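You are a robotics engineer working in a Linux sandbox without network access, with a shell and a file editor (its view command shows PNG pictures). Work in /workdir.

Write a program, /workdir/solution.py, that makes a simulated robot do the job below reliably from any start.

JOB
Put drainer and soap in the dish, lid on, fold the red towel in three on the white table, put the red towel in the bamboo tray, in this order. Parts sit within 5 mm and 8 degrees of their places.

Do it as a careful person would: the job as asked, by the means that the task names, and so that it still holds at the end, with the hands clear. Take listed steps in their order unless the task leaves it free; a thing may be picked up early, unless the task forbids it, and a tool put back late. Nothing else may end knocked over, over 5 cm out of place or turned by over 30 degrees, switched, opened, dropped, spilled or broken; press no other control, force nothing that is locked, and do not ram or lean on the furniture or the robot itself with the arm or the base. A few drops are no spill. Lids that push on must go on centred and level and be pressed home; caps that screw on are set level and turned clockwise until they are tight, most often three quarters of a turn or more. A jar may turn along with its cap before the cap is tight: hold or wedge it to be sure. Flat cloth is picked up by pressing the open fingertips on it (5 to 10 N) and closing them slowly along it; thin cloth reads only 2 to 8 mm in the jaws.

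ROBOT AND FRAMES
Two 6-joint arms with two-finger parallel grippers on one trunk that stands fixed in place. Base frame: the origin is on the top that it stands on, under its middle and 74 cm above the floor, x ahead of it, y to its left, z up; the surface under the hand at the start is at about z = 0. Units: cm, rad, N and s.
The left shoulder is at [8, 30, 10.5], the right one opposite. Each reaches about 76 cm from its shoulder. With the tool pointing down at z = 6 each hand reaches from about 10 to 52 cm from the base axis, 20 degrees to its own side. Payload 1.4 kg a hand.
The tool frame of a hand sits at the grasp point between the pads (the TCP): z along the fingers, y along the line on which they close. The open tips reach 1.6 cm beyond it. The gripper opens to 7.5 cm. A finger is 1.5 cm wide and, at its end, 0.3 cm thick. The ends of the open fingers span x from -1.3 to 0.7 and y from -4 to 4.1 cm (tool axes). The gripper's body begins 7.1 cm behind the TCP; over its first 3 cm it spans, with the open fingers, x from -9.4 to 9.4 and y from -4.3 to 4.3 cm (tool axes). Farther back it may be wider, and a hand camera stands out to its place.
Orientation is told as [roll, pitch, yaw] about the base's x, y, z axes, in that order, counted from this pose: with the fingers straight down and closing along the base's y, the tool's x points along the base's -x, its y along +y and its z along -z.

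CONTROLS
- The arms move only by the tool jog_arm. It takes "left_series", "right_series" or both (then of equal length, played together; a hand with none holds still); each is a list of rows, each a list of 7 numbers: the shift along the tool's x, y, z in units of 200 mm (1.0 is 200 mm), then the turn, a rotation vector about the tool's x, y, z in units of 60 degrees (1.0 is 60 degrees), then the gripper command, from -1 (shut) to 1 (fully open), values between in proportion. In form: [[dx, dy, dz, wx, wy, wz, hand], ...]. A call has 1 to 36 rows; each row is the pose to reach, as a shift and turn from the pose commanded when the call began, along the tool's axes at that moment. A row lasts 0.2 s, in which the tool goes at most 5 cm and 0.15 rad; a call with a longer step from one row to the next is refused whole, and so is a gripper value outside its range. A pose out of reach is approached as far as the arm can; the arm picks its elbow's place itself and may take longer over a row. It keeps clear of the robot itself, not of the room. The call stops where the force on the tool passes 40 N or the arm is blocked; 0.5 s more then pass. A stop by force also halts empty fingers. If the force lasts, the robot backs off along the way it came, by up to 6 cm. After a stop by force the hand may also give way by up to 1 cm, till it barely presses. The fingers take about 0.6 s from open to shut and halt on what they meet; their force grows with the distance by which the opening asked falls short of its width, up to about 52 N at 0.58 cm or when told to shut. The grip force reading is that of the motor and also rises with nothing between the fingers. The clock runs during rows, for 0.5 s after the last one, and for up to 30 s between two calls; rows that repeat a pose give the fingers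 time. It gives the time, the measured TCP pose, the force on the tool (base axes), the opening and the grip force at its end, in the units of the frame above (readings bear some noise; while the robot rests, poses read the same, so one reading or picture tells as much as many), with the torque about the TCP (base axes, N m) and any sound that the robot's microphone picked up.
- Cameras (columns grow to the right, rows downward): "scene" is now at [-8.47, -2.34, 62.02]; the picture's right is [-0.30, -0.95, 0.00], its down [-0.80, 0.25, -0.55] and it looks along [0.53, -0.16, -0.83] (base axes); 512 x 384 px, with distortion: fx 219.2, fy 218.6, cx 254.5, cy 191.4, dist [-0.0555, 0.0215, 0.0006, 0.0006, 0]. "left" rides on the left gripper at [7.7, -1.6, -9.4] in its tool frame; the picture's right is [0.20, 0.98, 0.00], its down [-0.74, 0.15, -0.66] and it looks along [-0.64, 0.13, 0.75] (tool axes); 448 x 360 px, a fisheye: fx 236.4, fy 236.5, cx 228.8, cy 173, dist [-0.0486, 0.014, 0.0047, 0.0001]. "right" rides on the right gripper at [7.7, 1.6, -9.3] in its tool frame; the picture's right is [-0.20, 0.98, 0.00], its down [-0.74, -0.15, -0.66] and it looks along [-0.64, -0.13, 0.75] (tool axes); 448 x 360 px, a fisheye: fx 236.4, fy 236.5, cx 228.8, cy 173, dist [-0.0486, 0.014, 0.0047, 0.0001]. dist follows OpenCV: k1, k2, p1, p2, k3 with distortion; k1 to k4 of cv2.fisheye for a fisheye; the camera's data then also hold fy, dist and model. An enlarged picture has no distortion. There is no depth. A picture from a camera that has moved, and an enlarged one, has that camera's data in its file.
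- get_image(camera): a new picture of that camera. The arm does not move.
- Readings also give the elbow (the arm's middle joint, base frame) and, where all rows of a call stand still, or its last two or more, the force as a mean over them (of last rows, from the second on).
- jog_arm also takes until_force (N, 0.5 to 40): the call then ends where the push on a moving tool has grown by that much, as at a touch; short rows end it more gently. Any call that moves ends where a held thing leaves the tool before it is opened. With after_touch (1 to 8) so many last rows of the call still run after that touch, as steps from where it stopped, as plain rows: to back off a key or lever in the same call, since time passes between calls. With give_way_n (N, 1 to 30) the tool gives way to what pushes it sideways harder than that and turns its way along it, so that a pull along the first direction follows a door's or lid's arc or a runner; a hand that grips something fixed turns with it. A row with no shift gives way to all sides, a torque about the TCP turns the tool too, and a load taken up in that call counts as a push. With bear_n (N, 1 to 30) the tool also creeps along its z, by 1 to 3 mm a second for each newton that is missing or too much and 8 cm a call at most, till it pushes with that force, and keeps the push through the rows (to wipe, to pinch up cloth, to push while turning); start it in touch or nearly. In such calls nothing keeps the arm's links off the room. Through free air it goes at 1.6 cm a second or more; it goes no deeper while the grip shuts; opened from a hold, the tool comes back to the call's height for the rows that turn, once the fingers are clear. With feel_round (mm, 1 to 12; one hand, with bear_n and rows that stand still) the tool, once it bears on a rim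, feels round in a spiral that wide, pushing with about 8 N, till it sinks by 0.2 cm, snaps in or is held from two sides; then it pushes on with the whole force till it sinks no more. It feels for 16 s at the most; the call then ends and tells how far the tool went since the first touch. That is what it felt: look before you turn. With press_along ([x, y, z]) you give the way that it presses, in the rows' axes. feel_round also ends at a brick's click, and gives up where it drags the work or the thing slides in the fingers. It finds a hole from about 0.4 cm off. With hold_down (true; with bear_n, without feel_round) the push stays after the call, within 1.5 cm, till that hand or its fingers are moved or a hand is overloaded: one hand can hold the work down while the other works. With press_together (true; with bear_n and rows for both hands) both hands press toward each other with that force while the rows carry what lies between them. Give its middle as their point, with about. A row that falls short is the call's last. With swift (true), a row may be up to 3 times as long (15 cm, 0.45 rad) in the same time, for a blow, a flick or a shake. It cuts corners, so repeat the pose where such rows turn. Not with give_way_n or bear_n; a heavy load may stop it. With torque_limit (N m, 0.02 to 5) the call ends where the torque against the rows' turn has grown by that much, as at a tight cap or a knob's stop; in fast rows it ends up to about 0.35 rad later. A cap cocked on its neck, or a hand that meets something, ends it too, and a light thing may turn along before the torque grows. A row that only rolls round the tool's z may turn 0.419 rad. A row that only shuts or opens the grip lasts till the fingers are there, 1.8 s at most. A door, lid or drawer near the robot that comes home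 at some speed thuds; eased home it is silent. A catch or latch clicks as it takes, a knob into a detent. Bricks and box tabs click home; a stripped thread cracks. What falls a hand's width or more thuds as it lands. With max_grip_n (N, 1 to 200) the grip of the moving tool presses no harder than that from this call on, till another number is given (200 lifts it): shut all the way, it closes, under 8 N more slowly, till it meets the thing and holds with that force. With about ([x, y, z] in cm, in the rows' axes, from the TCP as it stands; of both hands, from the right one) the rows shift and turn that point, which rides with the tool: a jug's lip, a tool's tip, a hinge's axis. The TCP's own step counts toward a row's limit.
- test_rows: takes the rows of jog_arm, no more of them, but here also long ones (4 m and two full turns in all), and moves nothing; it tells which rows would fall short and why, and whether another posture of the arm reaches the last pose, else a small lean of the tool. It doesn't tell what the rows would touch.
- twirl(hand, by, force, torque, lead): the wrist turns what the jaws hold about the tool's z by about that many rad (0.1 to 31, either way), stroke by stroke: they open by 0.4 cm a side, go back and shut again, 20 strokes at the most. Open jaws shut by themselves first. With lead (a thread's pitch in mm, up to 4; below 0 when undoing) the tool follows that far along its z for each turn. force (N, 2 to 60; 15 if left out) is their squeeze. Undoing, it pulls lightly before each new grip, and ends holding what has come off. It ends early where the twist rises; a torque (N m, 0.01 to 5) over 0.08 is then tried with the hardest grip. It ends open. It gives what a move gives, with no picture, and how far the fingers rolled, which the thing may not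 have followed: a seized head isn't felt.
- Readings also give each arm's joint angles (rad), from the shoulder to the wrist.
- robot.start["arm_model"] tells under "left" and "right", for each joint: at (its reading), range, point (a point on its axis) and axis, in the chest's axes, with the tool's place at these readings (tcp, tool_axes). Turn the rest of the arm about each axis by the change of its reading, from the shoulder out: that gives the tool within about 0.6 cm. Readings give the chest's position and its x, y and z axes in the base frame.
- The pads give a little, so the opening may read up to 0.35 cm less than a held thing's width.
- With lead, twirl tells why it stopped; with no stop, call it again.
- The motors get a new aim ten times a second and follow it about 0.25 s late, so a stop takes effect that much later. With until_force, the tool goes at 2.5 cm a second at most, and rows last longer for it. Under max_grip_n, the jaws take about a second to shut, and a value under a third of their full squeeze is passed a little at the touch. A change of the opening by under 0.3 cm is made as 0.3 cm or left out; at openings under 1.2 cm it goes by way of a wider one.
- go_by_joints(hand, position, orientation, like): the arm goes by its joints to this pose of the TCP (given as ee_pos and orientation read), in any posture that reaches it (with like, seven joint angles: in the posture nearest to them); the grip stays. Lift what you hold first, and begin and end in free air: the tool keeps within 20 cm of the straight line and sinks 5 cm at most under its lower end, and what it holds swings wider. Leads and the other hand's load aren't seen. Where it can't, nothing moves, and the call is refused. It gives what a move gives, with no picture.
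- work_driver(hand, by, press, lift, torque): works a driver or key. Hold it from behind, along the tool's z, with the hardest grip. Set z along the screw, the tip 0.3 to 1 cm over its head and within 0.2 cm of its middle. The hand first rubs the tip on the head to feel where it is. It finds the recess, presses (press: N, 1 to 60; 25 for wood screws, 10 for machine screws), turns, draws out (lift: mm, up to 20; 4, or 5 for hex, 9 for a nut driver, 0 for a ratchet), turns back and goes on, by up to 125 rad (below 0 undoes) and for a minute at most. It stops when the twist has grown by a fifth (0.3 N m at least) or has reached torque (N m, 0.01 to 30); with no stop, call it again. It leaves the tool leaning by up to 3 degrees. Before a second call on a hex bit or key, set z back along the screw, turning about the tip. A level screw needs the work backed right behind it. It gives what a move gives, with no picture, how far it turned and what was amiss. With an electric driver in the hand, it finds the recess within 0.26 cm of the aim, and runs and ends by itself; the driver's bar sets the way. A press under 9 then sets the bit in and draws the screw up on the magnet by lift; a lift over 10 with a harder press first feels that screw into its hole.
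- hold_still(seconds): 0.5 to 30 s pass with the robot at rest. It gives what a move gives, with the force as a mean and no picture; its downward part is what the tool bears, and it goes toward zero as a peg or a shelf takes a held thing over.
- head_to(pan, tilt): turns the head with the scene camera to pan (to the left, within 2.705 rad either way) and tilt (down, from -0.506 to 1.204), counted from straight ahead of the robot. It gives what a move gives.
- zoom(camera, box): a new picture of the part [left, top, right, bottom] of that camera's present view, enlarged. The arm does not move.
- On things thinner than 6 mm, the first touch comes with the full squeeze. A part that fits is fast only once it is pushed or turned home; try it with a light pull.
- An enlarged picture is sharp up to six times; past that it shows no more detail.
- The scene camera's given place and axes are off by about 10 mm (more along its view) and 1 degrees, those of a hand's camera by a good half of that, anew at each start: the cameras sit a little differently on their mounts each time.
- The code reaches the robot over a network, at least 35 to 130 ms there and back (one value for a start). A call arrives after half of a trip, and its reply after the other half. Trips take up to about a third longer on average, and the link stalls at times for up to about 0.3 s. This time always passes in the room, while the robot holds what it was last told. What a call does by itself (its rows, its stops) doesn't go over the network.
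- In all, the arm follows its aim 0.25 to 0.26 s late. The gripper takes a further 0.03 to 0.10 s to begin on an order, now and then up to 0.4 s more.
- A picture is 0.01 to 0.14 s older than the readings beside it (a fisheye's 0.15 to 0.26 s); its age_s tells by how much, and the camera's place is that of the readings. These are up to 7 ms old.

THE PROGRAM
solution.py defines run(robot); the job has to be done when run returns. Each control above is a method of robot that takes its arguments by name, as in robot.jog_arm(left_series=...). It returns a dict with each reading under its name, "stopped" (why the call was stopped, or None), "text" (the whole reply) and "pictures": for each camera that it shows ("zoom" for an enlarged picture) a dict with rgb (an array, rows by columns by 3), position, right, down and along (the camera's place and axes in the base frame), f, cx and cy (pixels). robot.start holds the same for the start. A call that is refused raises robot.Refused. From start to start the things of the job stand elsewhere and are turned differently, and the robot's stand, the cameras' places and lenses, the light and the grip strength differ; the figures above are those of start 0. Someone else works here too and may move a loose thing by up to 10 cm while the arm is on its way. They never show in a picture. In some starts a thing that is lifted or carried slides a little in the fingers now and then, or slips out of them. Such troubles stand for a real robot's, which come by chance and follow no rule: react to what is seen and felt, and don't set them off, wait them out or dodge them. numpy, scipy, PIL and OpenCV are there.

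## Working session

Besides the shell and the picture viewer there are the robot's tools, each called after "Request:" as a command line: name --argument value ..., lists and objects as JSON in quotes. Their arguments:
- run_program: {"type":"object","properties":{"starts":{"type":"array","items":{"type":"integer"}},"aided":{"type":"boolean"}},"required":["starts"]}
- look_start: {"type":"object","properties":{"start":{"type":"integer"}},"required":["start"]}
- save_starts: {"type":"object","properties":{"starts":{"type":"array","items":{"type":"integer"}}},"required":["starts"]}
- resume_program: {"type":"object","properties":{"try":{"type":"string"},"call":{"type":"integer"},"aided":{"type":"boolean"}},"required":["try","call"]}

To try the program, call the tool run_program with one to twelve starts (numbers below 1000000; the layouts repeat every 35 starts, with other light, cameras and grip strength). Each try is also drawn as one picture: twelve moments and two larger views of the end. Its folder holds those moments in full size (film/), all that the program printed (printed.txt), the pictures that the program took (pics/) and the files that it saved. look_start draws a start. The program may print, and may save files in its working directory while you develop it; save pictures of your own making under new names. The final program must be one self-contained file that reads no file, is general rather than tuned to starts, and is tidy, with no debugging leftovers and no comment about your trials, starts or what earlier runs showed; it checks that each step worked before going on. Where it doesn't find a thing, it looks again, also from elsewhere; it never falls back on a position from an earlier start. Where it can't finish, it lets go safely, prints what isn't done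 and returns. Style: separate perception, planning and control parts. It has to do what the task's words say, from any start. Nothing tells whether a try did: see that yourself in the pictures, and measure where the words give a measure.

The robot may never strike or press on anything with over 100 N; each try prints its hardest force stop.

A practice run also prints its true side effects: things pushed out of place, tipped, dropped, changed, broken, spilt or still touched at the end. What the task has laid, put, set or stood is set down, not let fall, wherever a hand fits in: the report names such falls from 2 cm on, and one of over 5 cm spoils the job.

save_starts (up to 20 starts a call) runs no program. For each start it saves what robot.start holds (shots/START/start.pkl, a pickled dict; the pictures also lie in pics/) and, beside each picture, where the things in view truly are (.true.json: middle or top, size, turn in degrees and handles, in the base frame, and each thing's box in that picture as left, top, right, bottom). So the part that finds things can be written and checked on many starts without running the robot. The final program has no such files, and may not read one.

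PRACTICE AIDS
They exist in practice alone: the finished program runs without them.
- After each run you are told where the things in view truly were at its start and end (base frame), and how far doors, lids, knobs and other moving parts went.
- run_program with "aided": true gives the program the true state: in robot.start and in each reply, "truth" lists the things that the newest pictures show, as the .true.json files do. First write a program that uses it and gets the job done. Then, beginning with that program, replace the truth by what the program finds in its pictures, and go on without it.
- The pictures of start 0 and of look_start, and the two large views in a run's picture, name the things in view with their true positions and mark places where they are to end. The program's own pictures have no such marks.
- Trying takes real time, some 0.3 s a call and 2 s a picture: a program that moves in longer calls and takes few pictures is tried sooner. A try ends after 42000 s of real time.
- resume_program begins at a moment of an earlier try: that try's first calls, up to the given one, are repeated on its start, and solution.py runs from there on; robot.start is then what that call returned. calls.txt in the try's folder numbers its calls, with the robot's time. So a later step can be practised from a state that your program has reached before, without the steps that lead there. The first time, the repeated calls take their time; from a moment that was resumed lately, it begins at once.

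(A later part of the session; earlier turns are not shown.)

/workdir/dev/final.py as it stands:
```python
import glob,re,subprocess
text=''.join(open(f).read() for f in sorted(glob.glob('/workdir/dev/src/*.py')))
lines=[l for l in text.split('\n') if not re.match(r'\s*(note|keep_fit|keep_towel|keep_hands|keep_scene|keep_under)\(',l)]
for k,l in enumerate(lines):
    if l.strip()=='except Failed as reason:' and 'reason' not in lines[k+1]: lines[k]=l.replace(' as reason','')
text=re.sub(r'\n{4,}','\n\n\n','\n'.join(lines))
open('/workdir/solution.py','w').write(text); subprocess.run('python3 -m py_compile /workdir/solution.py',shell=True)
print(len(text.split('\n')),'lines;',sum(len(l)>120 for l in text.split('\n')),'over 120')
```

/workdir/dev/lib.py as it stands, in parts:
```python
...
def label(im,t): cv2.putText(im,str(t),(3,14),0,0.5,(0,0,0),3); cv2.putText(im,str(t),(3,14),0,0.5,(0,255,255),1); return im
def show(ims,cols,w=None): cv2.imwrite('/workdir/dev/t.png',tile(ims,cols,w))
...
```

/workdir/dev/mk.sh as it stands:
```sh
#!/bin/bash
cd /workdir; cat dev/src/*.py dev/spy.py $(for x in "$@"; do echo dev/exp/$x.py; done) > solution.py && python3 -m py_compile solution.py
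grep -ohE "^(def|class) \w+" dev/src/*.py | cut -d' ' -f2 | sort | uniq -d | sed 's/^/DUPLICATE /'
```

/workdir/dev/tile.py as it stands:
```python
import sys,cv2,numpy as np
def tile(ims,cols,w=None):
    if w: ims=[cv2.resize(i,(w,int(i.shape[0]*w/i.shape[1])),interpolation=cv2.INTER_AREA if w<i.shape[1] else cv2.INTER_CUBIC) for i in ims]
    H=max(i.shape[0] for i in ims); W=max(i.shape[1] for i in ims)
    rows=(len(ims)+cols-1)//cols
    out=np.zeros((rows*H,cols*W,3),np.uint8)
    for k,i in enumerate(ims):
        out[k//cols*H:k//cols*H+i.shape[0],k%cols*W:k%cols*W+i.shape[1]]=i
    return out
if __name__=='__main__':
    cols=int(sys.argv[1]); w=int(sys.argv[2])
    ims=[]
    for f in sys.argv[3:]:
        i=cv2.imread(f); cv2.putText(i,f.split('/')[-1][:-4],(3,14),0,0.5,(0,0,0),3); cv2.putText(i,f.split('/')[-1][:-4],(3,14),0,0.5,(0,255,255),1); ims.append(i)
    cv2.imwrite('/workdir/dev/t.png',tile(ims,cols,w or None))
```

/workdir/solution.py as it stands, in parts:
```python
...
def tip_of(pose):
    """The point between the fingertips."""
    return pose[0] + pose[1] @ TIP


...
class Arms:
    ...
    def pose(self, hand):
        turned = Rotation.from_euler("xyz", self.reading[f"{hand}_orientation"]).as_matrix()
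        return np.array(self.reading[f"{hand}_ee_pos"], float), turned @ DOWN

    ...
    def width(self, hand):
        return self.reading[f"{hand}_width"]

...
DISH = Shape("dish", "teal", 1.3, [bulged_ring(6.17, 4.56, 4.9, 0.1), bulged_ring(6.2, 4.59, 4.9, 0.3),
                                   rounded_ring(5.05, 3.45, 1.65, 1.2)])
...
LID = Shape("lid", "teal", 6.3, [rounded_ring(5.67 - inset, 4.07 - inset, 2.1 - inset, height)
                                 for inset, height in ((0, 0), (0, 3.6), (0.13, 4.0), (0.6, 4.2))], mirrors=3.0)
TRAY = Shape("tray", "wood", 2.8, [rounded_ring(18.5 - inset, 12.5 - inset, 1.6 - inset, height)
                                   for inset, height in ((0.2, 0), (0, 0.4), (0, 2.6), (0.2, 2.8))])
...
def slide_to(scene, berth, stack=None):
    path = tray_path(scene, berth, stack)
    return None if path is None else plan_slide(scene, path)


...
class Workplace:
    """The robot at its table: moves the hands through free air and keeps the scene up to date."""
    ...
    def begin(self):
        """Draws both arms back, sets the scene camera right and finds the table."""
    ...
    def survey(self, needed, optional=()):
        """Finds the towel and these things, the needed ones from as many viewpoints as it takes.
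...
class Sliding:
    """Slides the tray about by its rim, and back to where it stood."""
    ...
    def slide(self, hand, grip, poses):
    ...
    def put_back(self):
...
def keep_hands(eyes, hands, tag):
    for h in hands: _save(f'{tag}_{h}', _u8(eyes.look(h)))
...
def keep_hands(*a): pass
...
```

```bash
cd /workdir/dev; cp final_078.py ../solution.py; cat > t125.py <<'E'
# aided e23: corner heights at the legs, short sides before and after the carry (left, right)
import glob,re,json,sys,numpy as np
np.set_printoptions(precision=1,suppress=True,linewidth=170)
C=lambda l:np.array(json.loads(re.search(r'\[\[.*\]\]',l)[0]))
for f in sorted(glob.glob(f'/workdir/runs/{sys.argv[1]}*/out.txt')):
    L=open(f).read().split('\n'); idx=[k for k,l in enumerate(L) if ' T lay' in l][-3:]
    pre=C([l for l in L[:idx[0]] if ' T look' in l][-1]); post=C([l for l in L[idx[-1]:] if ' T look' in l][0])
    w=re.findall(r'\[[^\]]*\]',L[idx[-1]+1]); tips=[np.array(json.loads(x)) for x in w[:2]]; site=np.array(json.loads(w[2])); d=np.array([np.cos(site[2]),np.sin(site[2])])
    c2,c3=C(L[idx[1]]),C(L[idx[2]]); out=f.split('/')[-2][-3:]
    for t in tips:
        k=np.linalg.norm(c3-t,axis=1).argmin(); al=lambda p:(p[:2]-site[:2])@d
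        out+=' | leg2 z %4.1f hem %5.1f %3.1f leg3 z %3.1f side %4.1f->%4.1f hemz %3.1f'%(c2[k,2],al(c2[3-k]),c2[3-k,2],c3[k,2],np.linalg.norm(pre[k]-pre[3-k]),np.linalg.norm(post[k]-post[3-k]),post[3-k,2])
    print(out)
E
python3 t125.py 099
```

```text
619 | leg2 z 16.1 hem -10.6 5.0 leg3 z 7.9 side 16.9->16.7 hemz 1.1 | leg2 z 13.1 hem -10.7 4.8 leg3 z 5.5 side 15.9->15.7 hemz 1.2
624 | leg2 z 15.5 hem  -8.6 5.6 leg3 z 7.0 side 16.5->16.0 hemz 1.0 | leg2 z 13.0 hem  -8.3 4.6 leg3 z 5.7 side 16.2->12.4 hemz 1.1
629 | leg2 z 14.8 hem  -8.4 5.0 leg3 z 6.5 side 16.0->15.4 hemz 1.3 | leg2 z 11.6 hem  -9.1 4.1 leg3 z 4.1 side 16.2->15.7 hemz 1.4
631 | leg2 z 13.0 hem -12.3 5.9 leg3 z 6.5 side 16.2->14.6 hemz 2.5 | leg2 z 12.6 hem -10.7 4.7 leg3 z 5.5 side 16.0->15.6 hemz 2.3
636 | leg2 z 15.4 hem -12.6 7.0 leg3 z 6.9 side 16.1->15.1 hemz 1.5 | leg2 z 12.3 hem  -9.3 3.6 leg3 z 5.2 side 16.4->15.1 hemz 1.4
637 | leg2 z 16.8 hem  -9.0 4.2 leg3 z 8.3 side 16.5->16.2 hemz 2.0 | leg2 z 13.6 hem  -9.3 4.8 leg3 z 7.0 side 17.0->15.5 hemz 0.9
638 | leg2 z 15.4 hem -10.8 6.0 leg3 z 7.1 side 15.9->16.9 hemz 2.5 | leg2 z 10.1 hem -10.7 3.9 leg3 z 4.5 side 13.2->15.3 hemz 3.1
639 | leg2 z 15.7 hem  -8.6 5.5 leg3 z 7.3 side 17.0->16.8 hemz 0.9 | leg2 z 11.6 hem  -9.9 2.9 leg3 z 4.5 side 16.8->14.6 hemz 1.7
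641 | leg2 z 14.3 hem  -8.6 4.6 leg3 z 6.1 side 16.5->16.1 hemz 0.9 | leg2 z 13.2 hem  -9.7 4.8 leg3 z 7.4 side 14.8->16.1 hemz 1.1
642 | leg2 z 15.3 hem -10.8 5.2 leg3 z 7.7 side 15.8->16.2 hemz 0.9 | leg2 z 12.0 hem -10.9 5.5 leg3 z 4.0 side 16.7->15.6 hemz 1.1
643 | leg2 z 15.2 hem  -8.5 4.7 leg3 z 6.5 side 16.7->16.3 hemz 0.9 | leg2 z 13.6 hem -10.8 7.9 leg3 z 6.1 side 16.4->14.0 hemz 2.3
649 | leg2 z 16.5 hem  -9.4 4.1 leg3 z 8.2 side 17.2->17.0 hemz 0.9 | leg2 z 13.7 hem -11.7 6.5 leg3 z 6.5 side 15.3->14.8 hemz 2.0
```

```bash
cd /workdir/dev; cp -r src src_099; python3 final.py && python3 unused.py | cut -c1-150; cp ../solution.py final_100.py; diff final_078.py final_100.py
```

```text
2906 lines; 0 over 120
UNDEFINED follow 370 ROW_TURN
UNDEFINED follow 370 ROW_SHIFT
[]
[(1516, 'def footprint(shape, pose, margin=0.3):'), (1547, 'feet = footprint(shape, (places, rots))'), (1621, 'return Obstacles(scene, without=(shape,
1706c1706
< LAY_IN = [[(3, 20)], [(-7, 12)], [(-2.5, 9.3), (2.5, 7)]]
---
> LAY_IN = [[(3, 20)], [(-7.5, 15.5)], [(-5.2, 12), (-1.8, 9.2), (2.5, 7)]]
```

Request:
run_program --starts '[651,652,653,654,655,656,657,658,659,660,661,662]'

```text
start 651: the program ran to its end; ended at 323 s after 250 calls; force stops 0; side effects: none; picture: runs/100_start651/film.png
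truly, at the start (base frame, cm): teal soap dish middle [19.3, -46.3, 0.7], turned 12.0 degrees; slatted soap drainer middle [49.5, -34.2, 0.7], turned 48.0 degrees; purple soap bar middle [45.0, -21.5, 1.0], turned 3.0 degrees; teal china lid middle [25.6, -28.6, 3.2], turned 146.0 degrees; red towel middle [37.4, -4.5, 2.0], its own corners [[43.8, 8.5, 0.8], [31.1, -1.1, 0.3], [27.8, -8.1, 3.0], [49.1, -10.4, 0.3]], 27% lying open; white table top [26.8, -3.4, 0.0], turned 90.0 degrees; bamboo tray inside top [39.8, 30.3, 0.6], turned 105.0 degrees; bamboo tray middle [39.8, 30.3, 1.4], turned 105.0 degrees
truly, at the end (base frame, cm): teal soap dish middle [19.4, -46.3, 0.7], turned 12.0 degrees; teal china lid middle [19.4, -46.2, 3.7], turned -168.0 degrees; red towel middle [38.8, 32.3, 1.7], its own corners [[27.1, 20.7, 1.3], [55.3, 29.4, 1.4], [49.3, 44.9, 0.9], [22.8, 33.8, 0.9]], 34% lying open; white table top [26.8, -3.4, 0.0], turned 90.0 degrees; bamboo tray inside top [39.5, 30.1, 0.6], turned 107.0 degrees; bamboo tray middle [39.5, 30.1, 1.4], turned 107.0 degrees
The job is done.

start 652: the program ran to its end; ended at 295 s after 224 calls; force stops 0; side effects: none; picture: runs/100_start652/film.png
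truly, at the start (base frame, cm): teal soap dish middle [40.7, -32.2, 0.7], turned 68.0 degrees; slatted soap drainer middle [54.8, -23.7, 0.7], turned -55.0 degrees; purple soap bar middle [40.3, -18.0, 1.0], turned 157.0 degrees; teal china lid middle [19.0, -24.3, 3.2], turned 99.0 degrees; red towel middle [36.9, 2.7, 1.9], its own corners [[49.1, 10.4, 0.3], [33.4, 8.9, 0.4], [17.2, -0.2, 3.1], [43.8, -9.5, 0.3]], 32% lying open; white table top [31.4, 6.0, 0.0], turned 81.0 degrees; bamboo tray inside top [47.0, 38.8, 0.6], turned 67.0 degrees; bamboo tray middle [47.0, 38.8, 1.4], turned 67.0 degrees
truly, at the end (base frame, cm): teal soap dish middle [40.7, -32.2, 0.7], turned 68.0 degrees; teal china lid middle [40.6, -32.1, 3.7], turned 68.0 degrees; red towel middle [47.9, 38.5, 1.7], its own corners [[64.8, 39.4, 2.4], [37.8, 51.3, 0.9], [32.2, 35.6, 0.9], [57.0, 26.7, 0.9]], 34% lying open; white table top [31.4, 6.0, 0.0], turned 81.0 degrees; bamboo tray inside top [47.7, 39.3, 0.6], turned 68.0 degrees
The job is done.

start 653: the program ran to its end; ended at 301 s after 227 calls; force stops 0; side effects: none; picture: runs/100_start653/film.png
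truly, at the start (base frame, cm): teal soap dish middle [36.0, -46.4, 0.7], turned -13.0 degrees; slatted soap drainer middle [46.2, -26.5, 0.7], turned 51.0 degrees; purple soap bar middle [25.2, -23.8, 1.0], turned 13.0 degrees; teal china lid middle [18.4, -41.6, 3.2], turned 88.0 degrees; red towel middle [29.5, -4.9, 2.0], its own corners [[42.0, 2.5, 0.9], [26.1, 1.1, 0.3], [10.3, -6.3, 2.5], [37.0, -16.3, 0.3]], 29% lying open; white table top [23.5, -1.0, 0.0], turned 84.0 degrees; bamboo tray inside top [39.5, 37.2, 0.6], turned 102.0 degrees; bamboo tray middle [39.5, 37.2, 1.4], turned 102.0 degrees; succulent middle [-10.9, -58.7, 5.3], turned 84.0 degrees
truly, at the end (base frame, cm): teal soap dish middle [36.0, -46.9, 0.7], turned -13.0 degrees; teal china lid middle [36.1, -46.9, 3.7], turned 167.0 degrees; red towel middle [37.0, 38.0, 1.4], its own corners [[25.4, 25.7, 0.9], [53.3, 34.0, 0.9], [48.6, 50.0, 0.9], [20.7, 41.7, 0.9]], 37% lying open; white table top [23.5, -1.0, 0.0], turned 84.0 degrees; bamboo tray inside top [38.2, 37.5, 0.6], turned 105.0 degrees; bamboo tray middle [38.2, 37.5, 1.4], turned 105.0 degrees
The job is done.

start 654: the program ran to its end; ended at 1536 s after 875 calls; force stops 0; side effects: none; picture: runs/100_start654/film.png
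truly, at the start (base frame, cm): teal soap dish middle [39.0, -50.8, 0.7], turned -43.0 degrees; slatted soap drainer middle [19.6, -24.3, 0.7], turned 81.0 degrees; purple soap bar middle [51.4, -26.9, 1.0], turned 135.0 degrees; teal china lid middle [12.3, -48.5, 3.2], turned 62.0 degrees; red towel middle [34.0, -12.0, 1.9], its own corners [[45.4, -3.4, 0.3], [30.3, -5.8, 0.3], [14.8, -16.6, 3.2], [42.4, -23.3, 0.3]], 32% lying open; white table top [26.1, -8.2, 0.0], turned 77.0 degrees; bamboo tray inside top [44.7, 19.2, 0.6], turned 67.0 degrees; bamboo tray middle [44.7, 19.2, 1.4], turned 67.0 degrees; lint roller middle [9.1, 53.0, 2.6], turned 81.0 degrees
truly, at the end (base frame, cm): teal soap dish middle [39.0, -50.8, 0.7], turned -43.0 degrees; teal china lid middle [39.2, -50.8, 3.7], turned 138.0 degrees; red towel middle [33.2, 26.0, 1.5], its own corners [[29.7, 10.3, 0.9], [22.1, 38.3, 0.9], [36.3, 42.4, 1.9], [44.3, 14.0, 2.4]], 34% lying open; white table top [26.1, -8.2, 0.0], turned 77.0 degrees; bamboo tray inside top [34.3, 26.3, 0.6], turned 16.0 degrees
Not done: putting the tray back: the tray does not stand where it stood.

start 655: the program ran to its end; ended at 360 s after 278 calls; force stops 0; side effects: none; picture: runs/100_start655/film.png
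truly, at the start (base frame, cm): teal soap dish middle [40.1, -33.0, 0.7], turned -32.0 degrees; slatted soap drainer middle [50.9, -3.3, 0.7], turned -68.0 degrees; purple soap bar middle [40.4, -15.5, 1.0], turned -3.0 degrees; teal china lid middle [23.5, -23.4, 3.2], turned -118.0 degrees; red towel middle [36.5, 8.3, 1.9], its own corners [[47.4, 16.9, 0.3], [32.1, 13.7, 0.3], [26.8, 10.2, 3.6], [44.5, -2.5, 0.3]], 28% lying open; white table top [26.9, 9.5, 0.0], turned 84.0 degrees; bamboo tray inside top [39.4, 36.4, 0.6], turned 84.0 degrees; bamboo tray middle [39.4, 36.4, 1.4], turned 84.0 degrees
truly, at the end (base frame, cm): teal soap dish middle [40.2, -33.0, 0.7], turned -32.0 degrees; teal china lid middle [40.3, -33.2, 3.7], turned 148.0 degrees; red towel middle [40.7, 36.8, 1.5], its own corners [[57.3, 40.8, 2.2], [28.8, 46.3, 1.1], [26.8, 27.7, 0.9], [56.0, 28.8, 0.9]], 37% lying open; white table top [26.9, 9.5, 0.0], turned 84.0 degrees; bamboo tray inside top [40.1, 37.0, 0.6], turned 86.0 degrees
The job is done.

start 656: the program ran to its end; ended at 304 s after 229 calls; force stops 0; side effects: none; picture: runs/100_start656/film.png
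truly, at the start (base frame, cm): teal soap dish middle [26.8, 7.2, 0.7], turned 145.0 degrees; slatted soap drainer middle [42.6, -14.2, 0.7], turned -50.0 degrees; purple soap bar middle [32.8, -5.0, 1.0], turned -18.0 degrees; teal china lid middle [21.4, -15.1, 3.2], turned 0.0 degrees; red towel middle [49.5, 18.4, 2.1], its own corners [[63.7, 17.4, 0.6], [49.8, 25.3, 0.3], [42.3, 27.7, 3.6], [48.5, 5.8, 0.3]], 25% lying open; white table top [41.7, 24.4, 0.0], turned 47.0 degrees; bamboo tray inside top [70.5, 52.0, 0.6], turned 40.0 degrees; bamboo tray middle [70.5, 52.0, 1.4], turned 40.0 degrees
truly, at the end (base frame, cm): teal soap dish middle [26.8, 7.2, 0.7], turned 145.0 degrees; teal china lid middle [26.8, 7.3, 3.7], turned -36.0 degrees; red towel middle [70.0, 51.5, 1.5], its own corners [[85.2, 45.5, 1.8], [65.9, 67.8, 1.5], [54.6, 56.6, 0.9], [74.8, 35.6, 0.9]], 34% lying open; white table top [41.7, 24.4, 0.0], turned 47.0 degrees; bamboo tray inside top [70.9, 53.0, 0.6], turned 41.0 degrees
The job is done.

start 657: the program ran to its end; ended at 388 s after 289 calls; force stops 0; side effects: none; picture: runs/100_start657/film.png
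truly, at the start (base frame, cm): teal soap dish middle [37.1, -43.3, 0.7], turned 68.0 degrees; slatted soap drainer middle [53.7, -29.5, 0.7], turned -57.0 degrees; purple soap bar middle [50.9, -17.5, 1.0], turned 160.0 degrees; teal china lid middle [25.6, -24.8, 3.2], turned -76.0 degrees; red towel middle [37.8, 2.7, 2.0], its own corners [[46.5, 9.6, 3.8], [36.9, 10.8, 0.3], [18.3, 3.7, 0.3], [38.0, -9.8, 0.3]], 29% lying open; white table top [27.3, 1.2, 0.0], turned 83.0 degrees; bamboo tray inside top [41.6, 25.1, 0.6], turned 67.0 degrees; bamboo tray middle [41.6, 25.1, 1.4], turned 67.0 degrees
truly, at the end (base frame, cm): teal soap dish middle [37.6, -43.4, 0.7], turned 69.0 degrees; teal china lid middle [37.8, -43.6, 3.7], turned -111.0 degrees; red towel middle [43.1, 24.8, 1.5], its own corners [[54.5, 13.3, 0.9], [27.3, 21.9, 1.2], [32.7, 38.0, 1.1], [59.3, 25.9, 3.1]], 35% lying open; white table top [27.3, 1.2, 0.0], turned 83.0 degrees; bamboo tray inside top [41.7, 25.8, 0.6], turned 65.0 degrees; bamboo tray middle [41.7, 25.8, 1.4], turned 65.0 degrees
The job is done.

start 658: the program ran to its end; ended at 312 s after 261 calls; force stops 0; side effects: none; picture: runs/100_start658/film.png
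truly, at the start (base frame, cm): teal soap dish middle [23.2, -22.3, 0.7], turned 86.0 degrees; slatted soap drainer middle [33.8, -9.9, 0.7], turned 153.0 degrees; purple soap bar middle [15.5, 3.0, 1.0], turned -143.0 degrees; teal china lid middle [12.3, -8.9, 3.2], turned 68.0 degrees; red towel middle [38.9, 11.1, 2.0], its own corners [[53.1, 12.9, 1.2], [38.3, 18.2, 0.3], [30.9, 18.2, 3.1], [39.3, -2.3, 0.3]], 27% lying open; white table top [26.3, 22.7, 0.0], turned 58.0 degrees; bamboo tray inside top [47.0, 55.8, 0.6], turned 71.0 degrees; bamboo tray middle [47.0, 55.8, 1.4], turned 71.0 degrees
truly, at the end (base frame, cm): teal soap dish middle [22.9, -23.2, 0.7], turned 77.0 degrees; teal china lid middle [23.1, -23.5, 3.7], turned 77.0 degrees; red towel middle [49.0, 53.1, 1.8], its own corners [[64.5, 54.9, 1.5], [37.5, 64.2, 1.5], [34.7, 49.0, 0.9], [59.3, 41.8, 0.9]], 32% lying open; white table top [26.3, 22.7, 0.0], turned 58.0 degrees; bamboo tray inside top [47.7, 54.5, 0.6], turned 71.0 degrees
The job is done.

start 659: the program ran to its end; ended at 363 s after 281 calls; force stops 0; side effects: none; picture: runs/100_start659/film.png
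truly, at the start (base frame, cm): teal soap dish middle [38.8, -20.3, 0.7], turned 63.0 degrees; slatted soap drainer middle [46.5, -34.6, 0.7], turned -176.0 degrees; purple soap bar middle [50.8, -11.5, 1.0], turned 75.0 degrees; teal china lid middle [29.4, -39.2, 3.2], turned -87.0 degrees; red towel middle [39.7, 3.2, 2.0], its own corners [[52.5, 9.5, 0.9], [36.9, 9.7, 0.3], [29.9, 6.4, 3.1], [44.7, -8.2, 0.3]], 27% lying open; white table top [27.1, 3.9, 0.0], turned 80.0 degrees; bamboo tray inside top [40.3, 41.5, 0.6], turned 90.0 degrees; bamboo tray middle [40.3, 41.5, 1.4], turned 90.0 degrees
truly, at the end (base frame, cm): teal soap dish middle [38.8, -20.3, 0.7], turned 63.0 degrees; teal china lid middle [38.9, -20.5, 3.7], turned -116.0 degrees; red towel middle [40.2, 39.1, 1.4], its own corners [[55.1, 46.7, 0.9], [25.6, 47.4, 1.1], [25.3, 31.6, 0.9], [54.3, 30.8, 0.9]], 35% lying open; white table top [27.1, 3.9, 0.0], turned 80.0 degrees; bamboo tray inside top [39.5, 41.3, 0.6], turned 90.0 degrees
The job is done.

start 660: the program ran to its end; ended at 304 s after 250 calls; force stops 0; side effects: none; picture: runs/100_start660/film.png
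truly, at the start (base frame, cm): teal soap dish middle [33.6, -38.5, 0.7], turned 44.0 degrees; slatted soap drainer middle [53.8, -10.3, 0.7], turned -162.0 degrees; purple soap bar middle [36.0, -23.5, 1.0], turned -100.0 degrees; teal china lid middle [17.7, -7.0, 3.2], turned -51.0 degrees; red towel middle [33.1, 7.8, 2.0], its own corners [[44.3, 17.0, 0.4], [28.8, 13.4, 0.3], [13.8, 2.6, 2.3], [41.9, -1.9, 0.3]], 29% lying open; white table top [27.6, 9.5, 0.0], turned 84.0 degrees; bamboo tray inside top [37.6, 50.0, 0.6], turned 82.0 degrees; bamboo tray middle [37.6, 50.0, 1.4], turned 82.0 degrees
truly, at the end (base frame, cm): teal soap dish middle [33.6, -38.6, 0.7], turned 43.0 degrees; teal china lid middle [33.5, -38.7, 3.7], turned -137.0 degrees; red towel middle [35.8, 47.8, 1.6], its own corners [[51.7, 53.6, 1.7], [22.5, 58.3, 1.0], [21.4, 40.8, 0.9], [50.0, 38.9, 0.9]], 36% lying open; white table top [27.6, 9.5, 0.0], turned 84.0 degrees; bamboo tray inside top [36.7, 49.7, 0.6], turned 82.0 degrees
The job is done.

start 661: the program ran to its end; ended at 283 s after 213 calls; force stops 0; side effects: none; picture: runs/100_start661/film.png
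truly, at the start (base frame, cm): teal soap dish middle [16.5, -13.5, 0.7], turned -15.0 degrees; slatted soap drainer middle [36.0, 2.1, 0.7], turned 9.0 degrees; purple soap bar middle [29.8, 14.1, 1.0], turned 44.0 degrees; teal china lid middle [8.8, 12.9, 3.2], turned -20.0 degrees; red towel middle [50.6, 12.9, 2.0], its own corners [[61.6, 3.2, 1.1], [55.4, 18.3, 0.3], [41.9, 31.0, 0.9], [42.4, 2.5, 0.3]], 30% lying open; white table top [45.2, 27.8, 0.0], turned 34.0 degrees; bamboo tray inside top [70.4, 37.1, 0.6], turned 54.0 degrees; bamboo tray middle [70.4, 37.1, 1.4], turned 54.0 degrees
truly, at the end (base frame, cm): teal soap dish middle [16.5, -13.5, 0.7], turned -15.0 degrees; teal china lid middle [16.6, -13.6, 3.7], turned -15.0 degrees; red towel middle [70.1, 34.9, 1.7], its own corners [[86.1, 32.0, 3.3], [62.9, 49.5, 1.2], [54.0, 36.5, 0.9], [79.3, 22.5, 0.9]], 34% lying open; white table top [45.2, 27.8, 0.0], turned 34.0 degrees; bamboo tray inside top [70.5, 36.1, 0.6], turned 53.0 degrees
The job is done.

start 662: the program ran to its end; ended at 288 s after 219 calls; force stops 0; side effects: none; picture: runs/100_start662/film.png
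truly, at the start (base frame, cm): teal soap dish middle [35.9, -27.7, 0.7], turned 5.0 degrees; slatted soap drainer middle [54.3, -23.5, 0.7], turned -164.0 degrees; purple soap bar middle [35.5, -14.2, 1.0], turned 21.0 degrees; teal china lid middle [21.1, -15.3, 3.2], turned 82.0 degrees; red towel middle [36.9, 5.1, 2.0], its own corners [[48.7, 13.6, 0.8], [32.7, 10.6, 0.3], [26.0, 6.1, 3.2], [45.4, -5.1, 0.3]], 28% lying open; white table top [28.6, 7.4, 0.0], turned 85.0 degrees; bamboo tray inside top [37.4, 39.3, 0.6], turned 86.0 degrees; bamboo tray middle [37.4, 39.3, 1.4], turned 86.0 degrees
truly, at the end (base frame, cm): teal soap dish middle [35.9, -28.2, 0.7], turned 6.0 degrees; teal china lid middle [35.9, -28.3, 3.7], turned 5.0 degrees; red towel middle [38.3, 38.3, 1.6], its own corners [[53.6, 43.9, 2.9], [24.7, 46.9, 1.2], [24.4, 29.9, 0.9], [51.0, 28.9, 0.9]], 33% lying open; white table top [28.6, 7.4, 0.0], turned 85.0 degrees; bamboo tray inside top [37.8, 39.1, 0.6], turned 85.0 degrees; bamboo tray middle [37.8, 39.1, 1.4], turned 85.0 degrees
The job is done.
```

```bash
cd /workdir/dev; tail -32 ../runs/100_start654/calls.txt | tr '\n' ';'; echo; ls ../runs/100_start654/pics/*.png | sed 's/.*_\([a-z]\)[a-z]*.png/\1/' | tr -d '\n' | sed 's/[sz][sz]*/./g'; echo; sed -n '1,48p;88,150p' src/56_plan_tray.py | grep -v "^$"
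```

```text
844 1506.4 s get_image;845 1506.5 s zoom;846 1510.1 s jog_arm;847 1510.1 s get_image;848 1511.4 s jog_arm;849 1512.7 s jog_arm;850 1513.7 s jog_arm;851 1514.5 s jog_arm;852 1515.5 s jog_arm;853 1516.7 s jog_arm;854 1520.1 s jog_arm;855 1520.2 s get_image;856 1520.2 s zoom;857 1523.6 s jog_arm;858 1523.6 s get_image;859 1525.0 s jog_arm;860 1526.6 s jog_arm;861 1527.6 s jog_arm;862 1528.4 s jog_arm;863 1529.4 s jog_arm;864 1530.5 s jog_arm;865 1533.5 s jog_arm;866 1533.6 s get_image;867 1533.7 s zoom;868 1534.8 s jog_arm;869 1534.8 s get_image;870 1535.0 s zoom;871 1535.1 s zoom;872 1535.3 s get_image;873 1535.4 s zoom;874 1535.5 s get_image;875 1535.7 s zoom;
lr.rrrrrrrr.rrr.rrr.rrrrrrrrr.rrrrrrrrrr.l.l.lr.l.l.r.l.l.r.l.lr.l.lr.l.rrr.lr.lrl.r.lr.r.lr.lr.lr.lr.r.lr.l.lr.lr.lr.lr.l.lr.l.l.l.l.l.l.
# ======================================================================================================================
# Planning: the tray
# ======================================================================================================================
# Only two hands keep the folded towel flat, and one of them can't reach the tray where it stands. So the tray is slid
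# to a berth, which is a site that heads across it toward the robot, and is slid back with the towel in it.
STACK_HALF = np.array([9.0, 15.5])
BERTH_HALF = TRAY.half[::-1]
SQUARE = np.array([point for point in square_grid((0, 0), 1, 0.25).reshape(-1, 2)
                   if np.abs(point).max() == 1 or not np.any(point % 0.5)])
SLIDING_COST = 1.5
RIM_OPENING, RIM_HOLD = 3.2, 1.55
RIM = np.array([(x, side * RIM_HALF[1], 0.0) for side in (-1, 1) for x in np.linspace(-14, 14, 9)] +
               [(side * RIM_HALF[0], y, np.pi / 2) for side in (-1, 1) for y in np.linspace(-8, 8, 5)])
def tray_room(scene, sites):
    """For each berth, the tray's gap to the robot and other rigid things; it may jut out over the table's edge."""
    points = at_site(sites[:, None], *(SQUARE * BERTH_HALF).T)
    things = rigid_things(scene, (TRAY,)).gap(at_height(points, -20.0), np.zeros(len(SQUARE)))
    return np.minimum(things, np.minimum(body_gap(points) - 1.5, table_margin(scene.table, points) + 6).min(-1))
def stack_gap(stacks, sites):
    """For each site of the folded towel and each berth, the gap between towel and tray."""
    offsets = at_site(stacks[:, None, None], *(SQUARE * STACK_HALF).T) - sites[:, None, :2]
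    along = direction(sites[:, None, 2])
    beyond = np.abs(np.stack([(offsets * along).sum(-1), (offsets * normal(along)).sum(-1)], -1)) - BERTH_HALF
    return (np.linalg.norm(hinge(beyond), axis=-1) + np.minimum(beyond.max(-1), 0)).min(-1)
def berth_of(tray):
    return np.append(tray[0][:2], yaw_of(tray) + np.pi / 2)
def way_to(scene, sites):
    """The shift and turn that take the tray to a berth, or to each of an array of them."""
    change = sites - berth_of(scene.poses[TRAY])
    return at_height(change, wrap(change[..., 2], np.pi))
def berths(scene, most):
    """At most so many berths that both hands can reach, and what it costs to slide the tray there."""
    now = berth_of(scene.poses[TRAY])
    changes = every(range(-54, 55, 3), range(-54, 55, 3), np.radians(range(-84, 85, 12)))
    sites, cost = now + changes, distance(changes, (0, 0)) / 30 + np.abs(changes[:, 2]) + SLIDING_COST * changes.any(1)
def tray_path(scene, berth, stack=None):
    """Berths along a free way from where the tray is to this one, or None."""
    now, change, shares = berth_of(scene.poses[TRAY]), way_to(scene, berth), np.linspace(0, 1, 13)[:, None]
    for wanted, bulge, lag in itertools.product((2.0, 1.0), (0, 2, -2, 4, -4, 8, -8, 12, -12), (0, 0.3, -0.3)):
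        detour = np.append(bulge * direction(heading(change) + np.pi / 2), lag)
        path = now + shares * change + np.sin(np.pi * shares) * detour
        room = np.minimum(tray_room(scene, path), np.inf if stack is None else stack_gap(stack[None], path)[0] + 0.5)
        if room.min() >= min(room[0], room[-1], wanted) - 0.3:
            return path
    return None
def plan_slide(scene, path):
    """The hand, its grip on the rim and the tray's poses as far along the path as that grip takes it; or None."""
    spots, yaws, tilts = (np.array(column) for column in zip(*itertools.product(RIM, (0, np.pi), TILTS)))
    rots = tool_axes(spots[:, 2] + yaws, tilts)
    tcps, obstacles = tcp_for(at_height(spots, RIM_HOLD), rots), rigid_things(scene, (TRAY,))
    poses = [standing(site, yaw_of(scene.poses[TRAY]) + site[2] - path[0, 2]) for site in path]
    cloth = distance(placed(at_height(spots, 0.0), poses[0])[:, None], scene.cloth).min(1, initial=10.0)
    failures, options = sum(distance(tcps, failed) < 3.0 for failed in scene.failed_grips), []
    for hand in HANDS:
        cost = 2 * tilts ** 2 + 0.05 * distance(spots, (0, 0)) + 0.3 * hinge(4 - cloth) + 3 * failures
        cost[obstacles.clearance(hand, compose(raised(poses[0], HOVER), (tcps, rots)), OPEN, 0.02) < 1] = np.inf
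        worst = np.zeros(len(cost))
        for count, pose in enumerate(poses, 1):
            tools = compose(pose, (tcps, rots))
            gaps = obstacles.clearance(hand, tools, RIM_OPENING)
            tight = 4 * hinge(0.3 - pose_room(hand, *tools)) + 1.5 * falls_short(hand, tools, 1.5, 1.0)
            worst = np.maximum(worst, np.where(gaps > 1.5, tight + 2 * hinge(3 - gaps), np.inf))
            best, rest = (cost + worst).argmin(), len(poses) - count
            total = cost[best] + worst[best] + 2 * (rest > 0) + 0.3 * rest
            if count > 4 and np.isfinite(total):
                options.append((total, hand, (tcps[best], rots[best]), poses[:count]))
    return min(options, key=lambda option: option[0])[1:] if options else None
def slide_to(scene, berth, stack=None):
    path = tray_path(scene, berth, stack)
    return None if path is None else plan_slide(scene, path)
def plan_clearing(scene):
    """A slide that takes the tray away from where the towel is best spread; None if there is little to gain."""
    others = {shape: pose for shape, pose in scene.poses.items() if shape is not TRAY}
    site = spread_sites(replace(scene, poses=others))[0]
    changes = every(range(-20, 21, 2), range(-20, 21, 2), np.radians(range(-24, 25, 12)))
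    sites, now = berth_of(scene.poses[TRAY]) + changes, len(changes) // 2
    gap = stack_gap(np.array([[*at_site(site, ahead, 0), site[2]] for ahead in (-5, -19)]), sites).min(0)
    room = tray_room(scene, sites)
    cost = distance(changes, (0, 0)) / 10 + 1.5 * np.abs(changes[:, 2]) + hinge(8 - gap)
    cost += 2 * hinge(min(room[now], 4) - room)
    best = np.argsort(cost)[:60:6]
    return first_found(slide_to(scene, site) for site in sites[best[cost[best] < cost[now] - 3]])
def plan_stow(stack, scene):
    """Lifts the folded towel by the long edge that its site heads to and lays it in the tray.
    The stack's fourth number is its width. Gives the move and, if the tray has to come to its site first, the slide.
    """
    plan = first_found(stow_by(stack, scene, CARRY_HALF + change) for change in (0.0, -1.5, 1.5, 3.0))
    if plan is None:
        raise Failed("the hands cannot bring towel and tray together")
```

View /workdir/runs/100_start654/film.png

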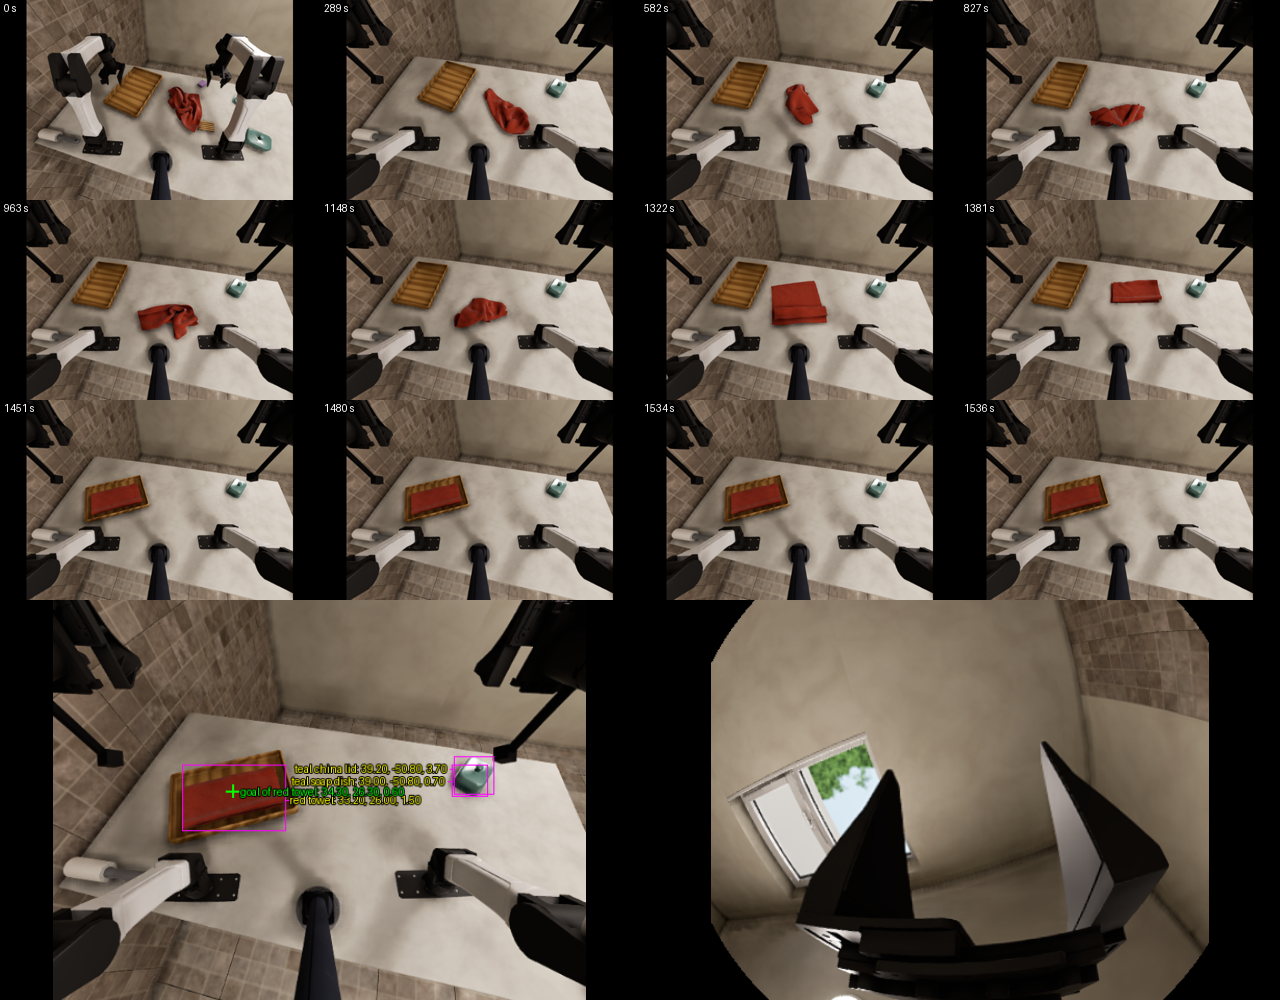

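```bash
cd /workdir/dev; sed -n '/^def find_rim/,/^def /p' src/4*.py; grep -n "RIM_WIDTH\|RIM_HALF" src/*.py | head -4; sed -n 790,845p ../runs/100_start654/calls.txt | awk '{printf "%s %s; ",$2,substr($4,1,1)}'; python3 - <<'E'
from lib import *
F=sorted(glob.glob('/workdir/runs/100_start654/pics/*_left.png'))
F=F[:2]+F[-8:-7]+F[-6:]
show([label(cv2.resize(cv2.imread(f),(358,288)),os.path.basename(f)[:5]) for f in F],5)
E
```

```text
def find_rim(view, tray, spot, reach=3.0):
    """The shift across the tray's rim by which a hand's picture shows it off; `spot` is on it, in the tray's frame."""
    outward = np.sign(spot[:2]) * np.eye(2)[np.argmin(TRAY.half - np.abs(spot[:2]))]
    edge = placed(at_height(np.where(outward, outward * TRAY.half, spot[:2]), 0.0), tray)
    outward = tray[1] @ at_height(outward, 0.0)
    ahead, across = np.meshgrid(np.arange(-reach, reach, 0.1), np.arange(-3, 3.1, 0.25))
    points = at_height(at_site(np.append(edge[:2], heading(outward)), ahead, across), TRAY.height)
    red, green, blue = np.moveaxis(sample(view.rgb, view.project(points)), -1, 0)
    wood = ahead[0, ((blue < 0.68 * red - 0.04) & (green > 0.25 * red + 0.75 * blue)).mean(0) > 0.5]
    note('rim at', len(wood) and wood[-1])
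    if len(wood) < 5 or wood[-1] > reach - 0.5:
        raise Failed("the tray is not where it should be")
    return wood[-1] * outward


def seating_error(view, shape, dish):
src/42_things.py:39:RIM_WIDTH = 0.9
src/42_things.py:40:RIM_HALF = TRAY.half - RIM_WIDTH / 2
src/50_plan.py:59:        return [(*placed(at_height(side * RIM_HALF * axis, 0.0), pose)[:2], yaw_of(pose), *TRAY.half - RIM_HALF * axis,
src/56_plan_tray.py:15:RIM = np.array([(x, side * RIM_HALF[1], 0.0) for side in (-1, 1) for x in np.linspace(-14, 14, 9)] +
1439.2 j; 1442.0 j; 1444.4 j; 1447.9 j; 1451.1 j; 1451.1 g; 1451.2 z; 1451.4 z; 1451.6 g; 1451.7 z; 1451.8 g; 1451.9 z; 1455.5 j; 1455.6 g; 1457.0 j; 1458.4 j; 1459.3 j; 1460.1 j; 1461.2 j; 1462.3 j; 1465.7 j; 1465.8 g; 1465.9 z; 1469.5 j; 1469.5 g; 1470.9 j; 1472.2 j; 1473.2 j; 1474.0 j; 1474.9 j; 1476.1 j; 1479.5 j; 1479.6 g; 1479.7 z; 1483.1 j; 1483.2 g; 1484.4 j; 1485.8 j; 1486.7 j; 1487.5 j; 1488.5 j; 1489.7 j; 1493.0 j; 1493.1 g; 1493.2 z; 1496.6 j; 1496.6 g; 1497.8 j; 1499.2 j; 1500.2 j; 1501.0 j; 1501.9 j; 1503.1 j; 1506.3 j; 1506.4 g; 1506.5 z; 
```

View /workdir/dev/t.png

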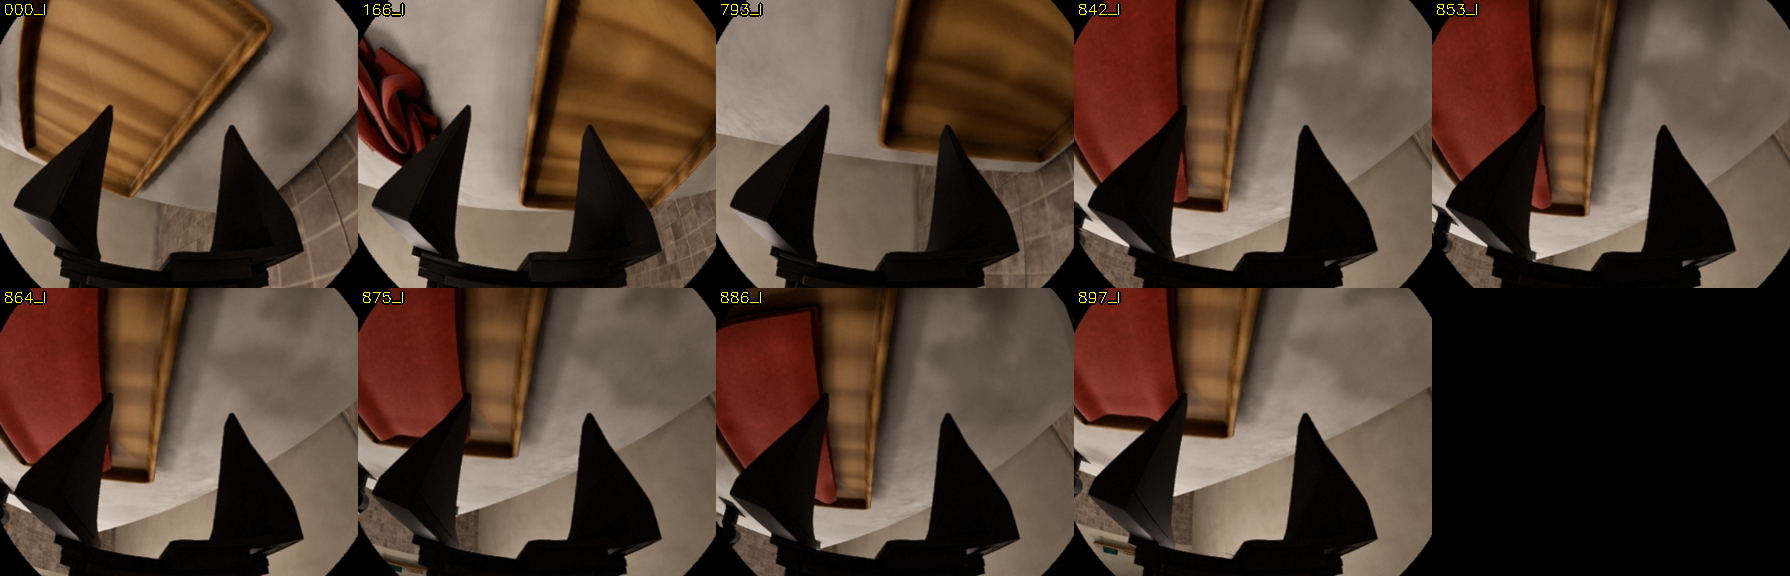

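```bash
cd /workdir/dev; cat > exp/e24.py <<'E'
def keep_fit(*a): pass
_pull = Sliding.pull
def _p(self, hand, offset, poses):
    print(hand, 'offset', np.round(offset, 1), 'tip', np.round(tip_of(self.arms.pose(hand)), 1), 'w', self.arms.width(hand), self.arms.reading[hand + '_wrist_force'])
    keep_hands(self.eyes, [hand], 'shut')
    return _pull(self, hand, offset, poses)
Sliding.pull = _p
@guarded
def run(robot):
    W = Workplace(robot); W.begin(); W.survey((TRAY,), (LID, DISH)); S = Sliding(W)
    S.slide(*slide_to(W.scene, np.array([34.3, 27.3, np.radians(16)])))
    S.put_back()
E
bash mk.sh e24
```

```text
(no output)
```

Request:
run_program --starts '[654]' --aided true

```text
start 654: the program ran to its end; ended at 113 s after 100 calls; force stops 1, the hardest at 40 N; side effects: none; picture: runs/101_start654/film.png
truly, at the start (base frame, cm): teal soap dish middle [39.0, -50.8, 0.7], turned -43.0 degrees; slatted soap drainer middle [19.6, -24.3, 0.7], turned 81.0 degrees; purple soap bar middle [51.4, -26.9, 1.0], turned 135.0 degrees; teal china lid middle [12.3, -48.5, 3.2], turned 62.0 degrees; red towel middle [34.0, -12.0, 1.9], its own corners [[45.4, -3.4, 0.3], [30.3, -5.8, 0.3], [14.8, -16.6, 3.2], [42.4, -23.3, 0.3]], 32% lying open; white table top [26.1, -8.2, 0.0], turned 77.0 degrees; bamboo tray inside top [44.7, 19.2, 0.6], turned 67.0 degrees; bamboo tray middle [44.7, 19.2, 1.4], turned 67.0 degrees; lint roller middle [9.1, 53.0, 2.6], turned 81.0 degrees
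truly, at the end (base frame, cm): teal soap dish middle [39.0, -50.8, 0.7], turned -43.0 degrees; slatted soap drainer middle [19.6, -24.3, 0.7], turned 81.0 degrees; purple soap bar middle [51.4, -26.9, 1.0], turned 135.0 degrees; teal china lid middle [12.3, -48.5, 3.2], turned 62.0 degrees; red towel middle [34.0, -12.0, 1.9], its own corners [[45.4, -3.4, 0.3], [30.3, -5.8, 0.3], [14.8, -16.6, 3.2], [42.4, -23.3, 0.3]], 32% lying open; white table top [26.1, -8.2, 0.0], turned 77.0 degrees; bamboo tray inside top [34.4, 25.9, 0.6], turned 14.0 degrees; bamboo tray middle [34.4, 25.9, 1.4], turned 14.0 degrees
left offset [-0.2 -0.5  0. ] tip [39.9  7.9  1.4] w 0.78 [-4.4, 2.5, 0.5]
left offset [-1.3 -0.3  0. ] tip [22.2 22.9  2.9] w 0.2 [-1.1, 1.1, -0.8]
left offset [-1.8 -0.5 -0. ] tip [43.8 28.4  1.5] w 0.0 [0.1, 0.6, 3.0]
left offset [-1.6 -0.4 -0. ] tip [44.3 32.   2.5] w 0.0 [4.1, 0.6, 8.2]
left offset [-1.4 -0.3  0. ] tip [21.4 25.8  2.7] w 0.0 [-1.7, 0.3, 12.7]
left offset [-1.1 -0.3  0. ] tip [23.4 19.2  2.7] w 0.0 [-0.2, -0.2, 10.6]
left offset [-1.7 -0.4 -0. ] tip [43.7 35.2  2.5] w 0.0 [3.6, -0.3, 6.7]
```

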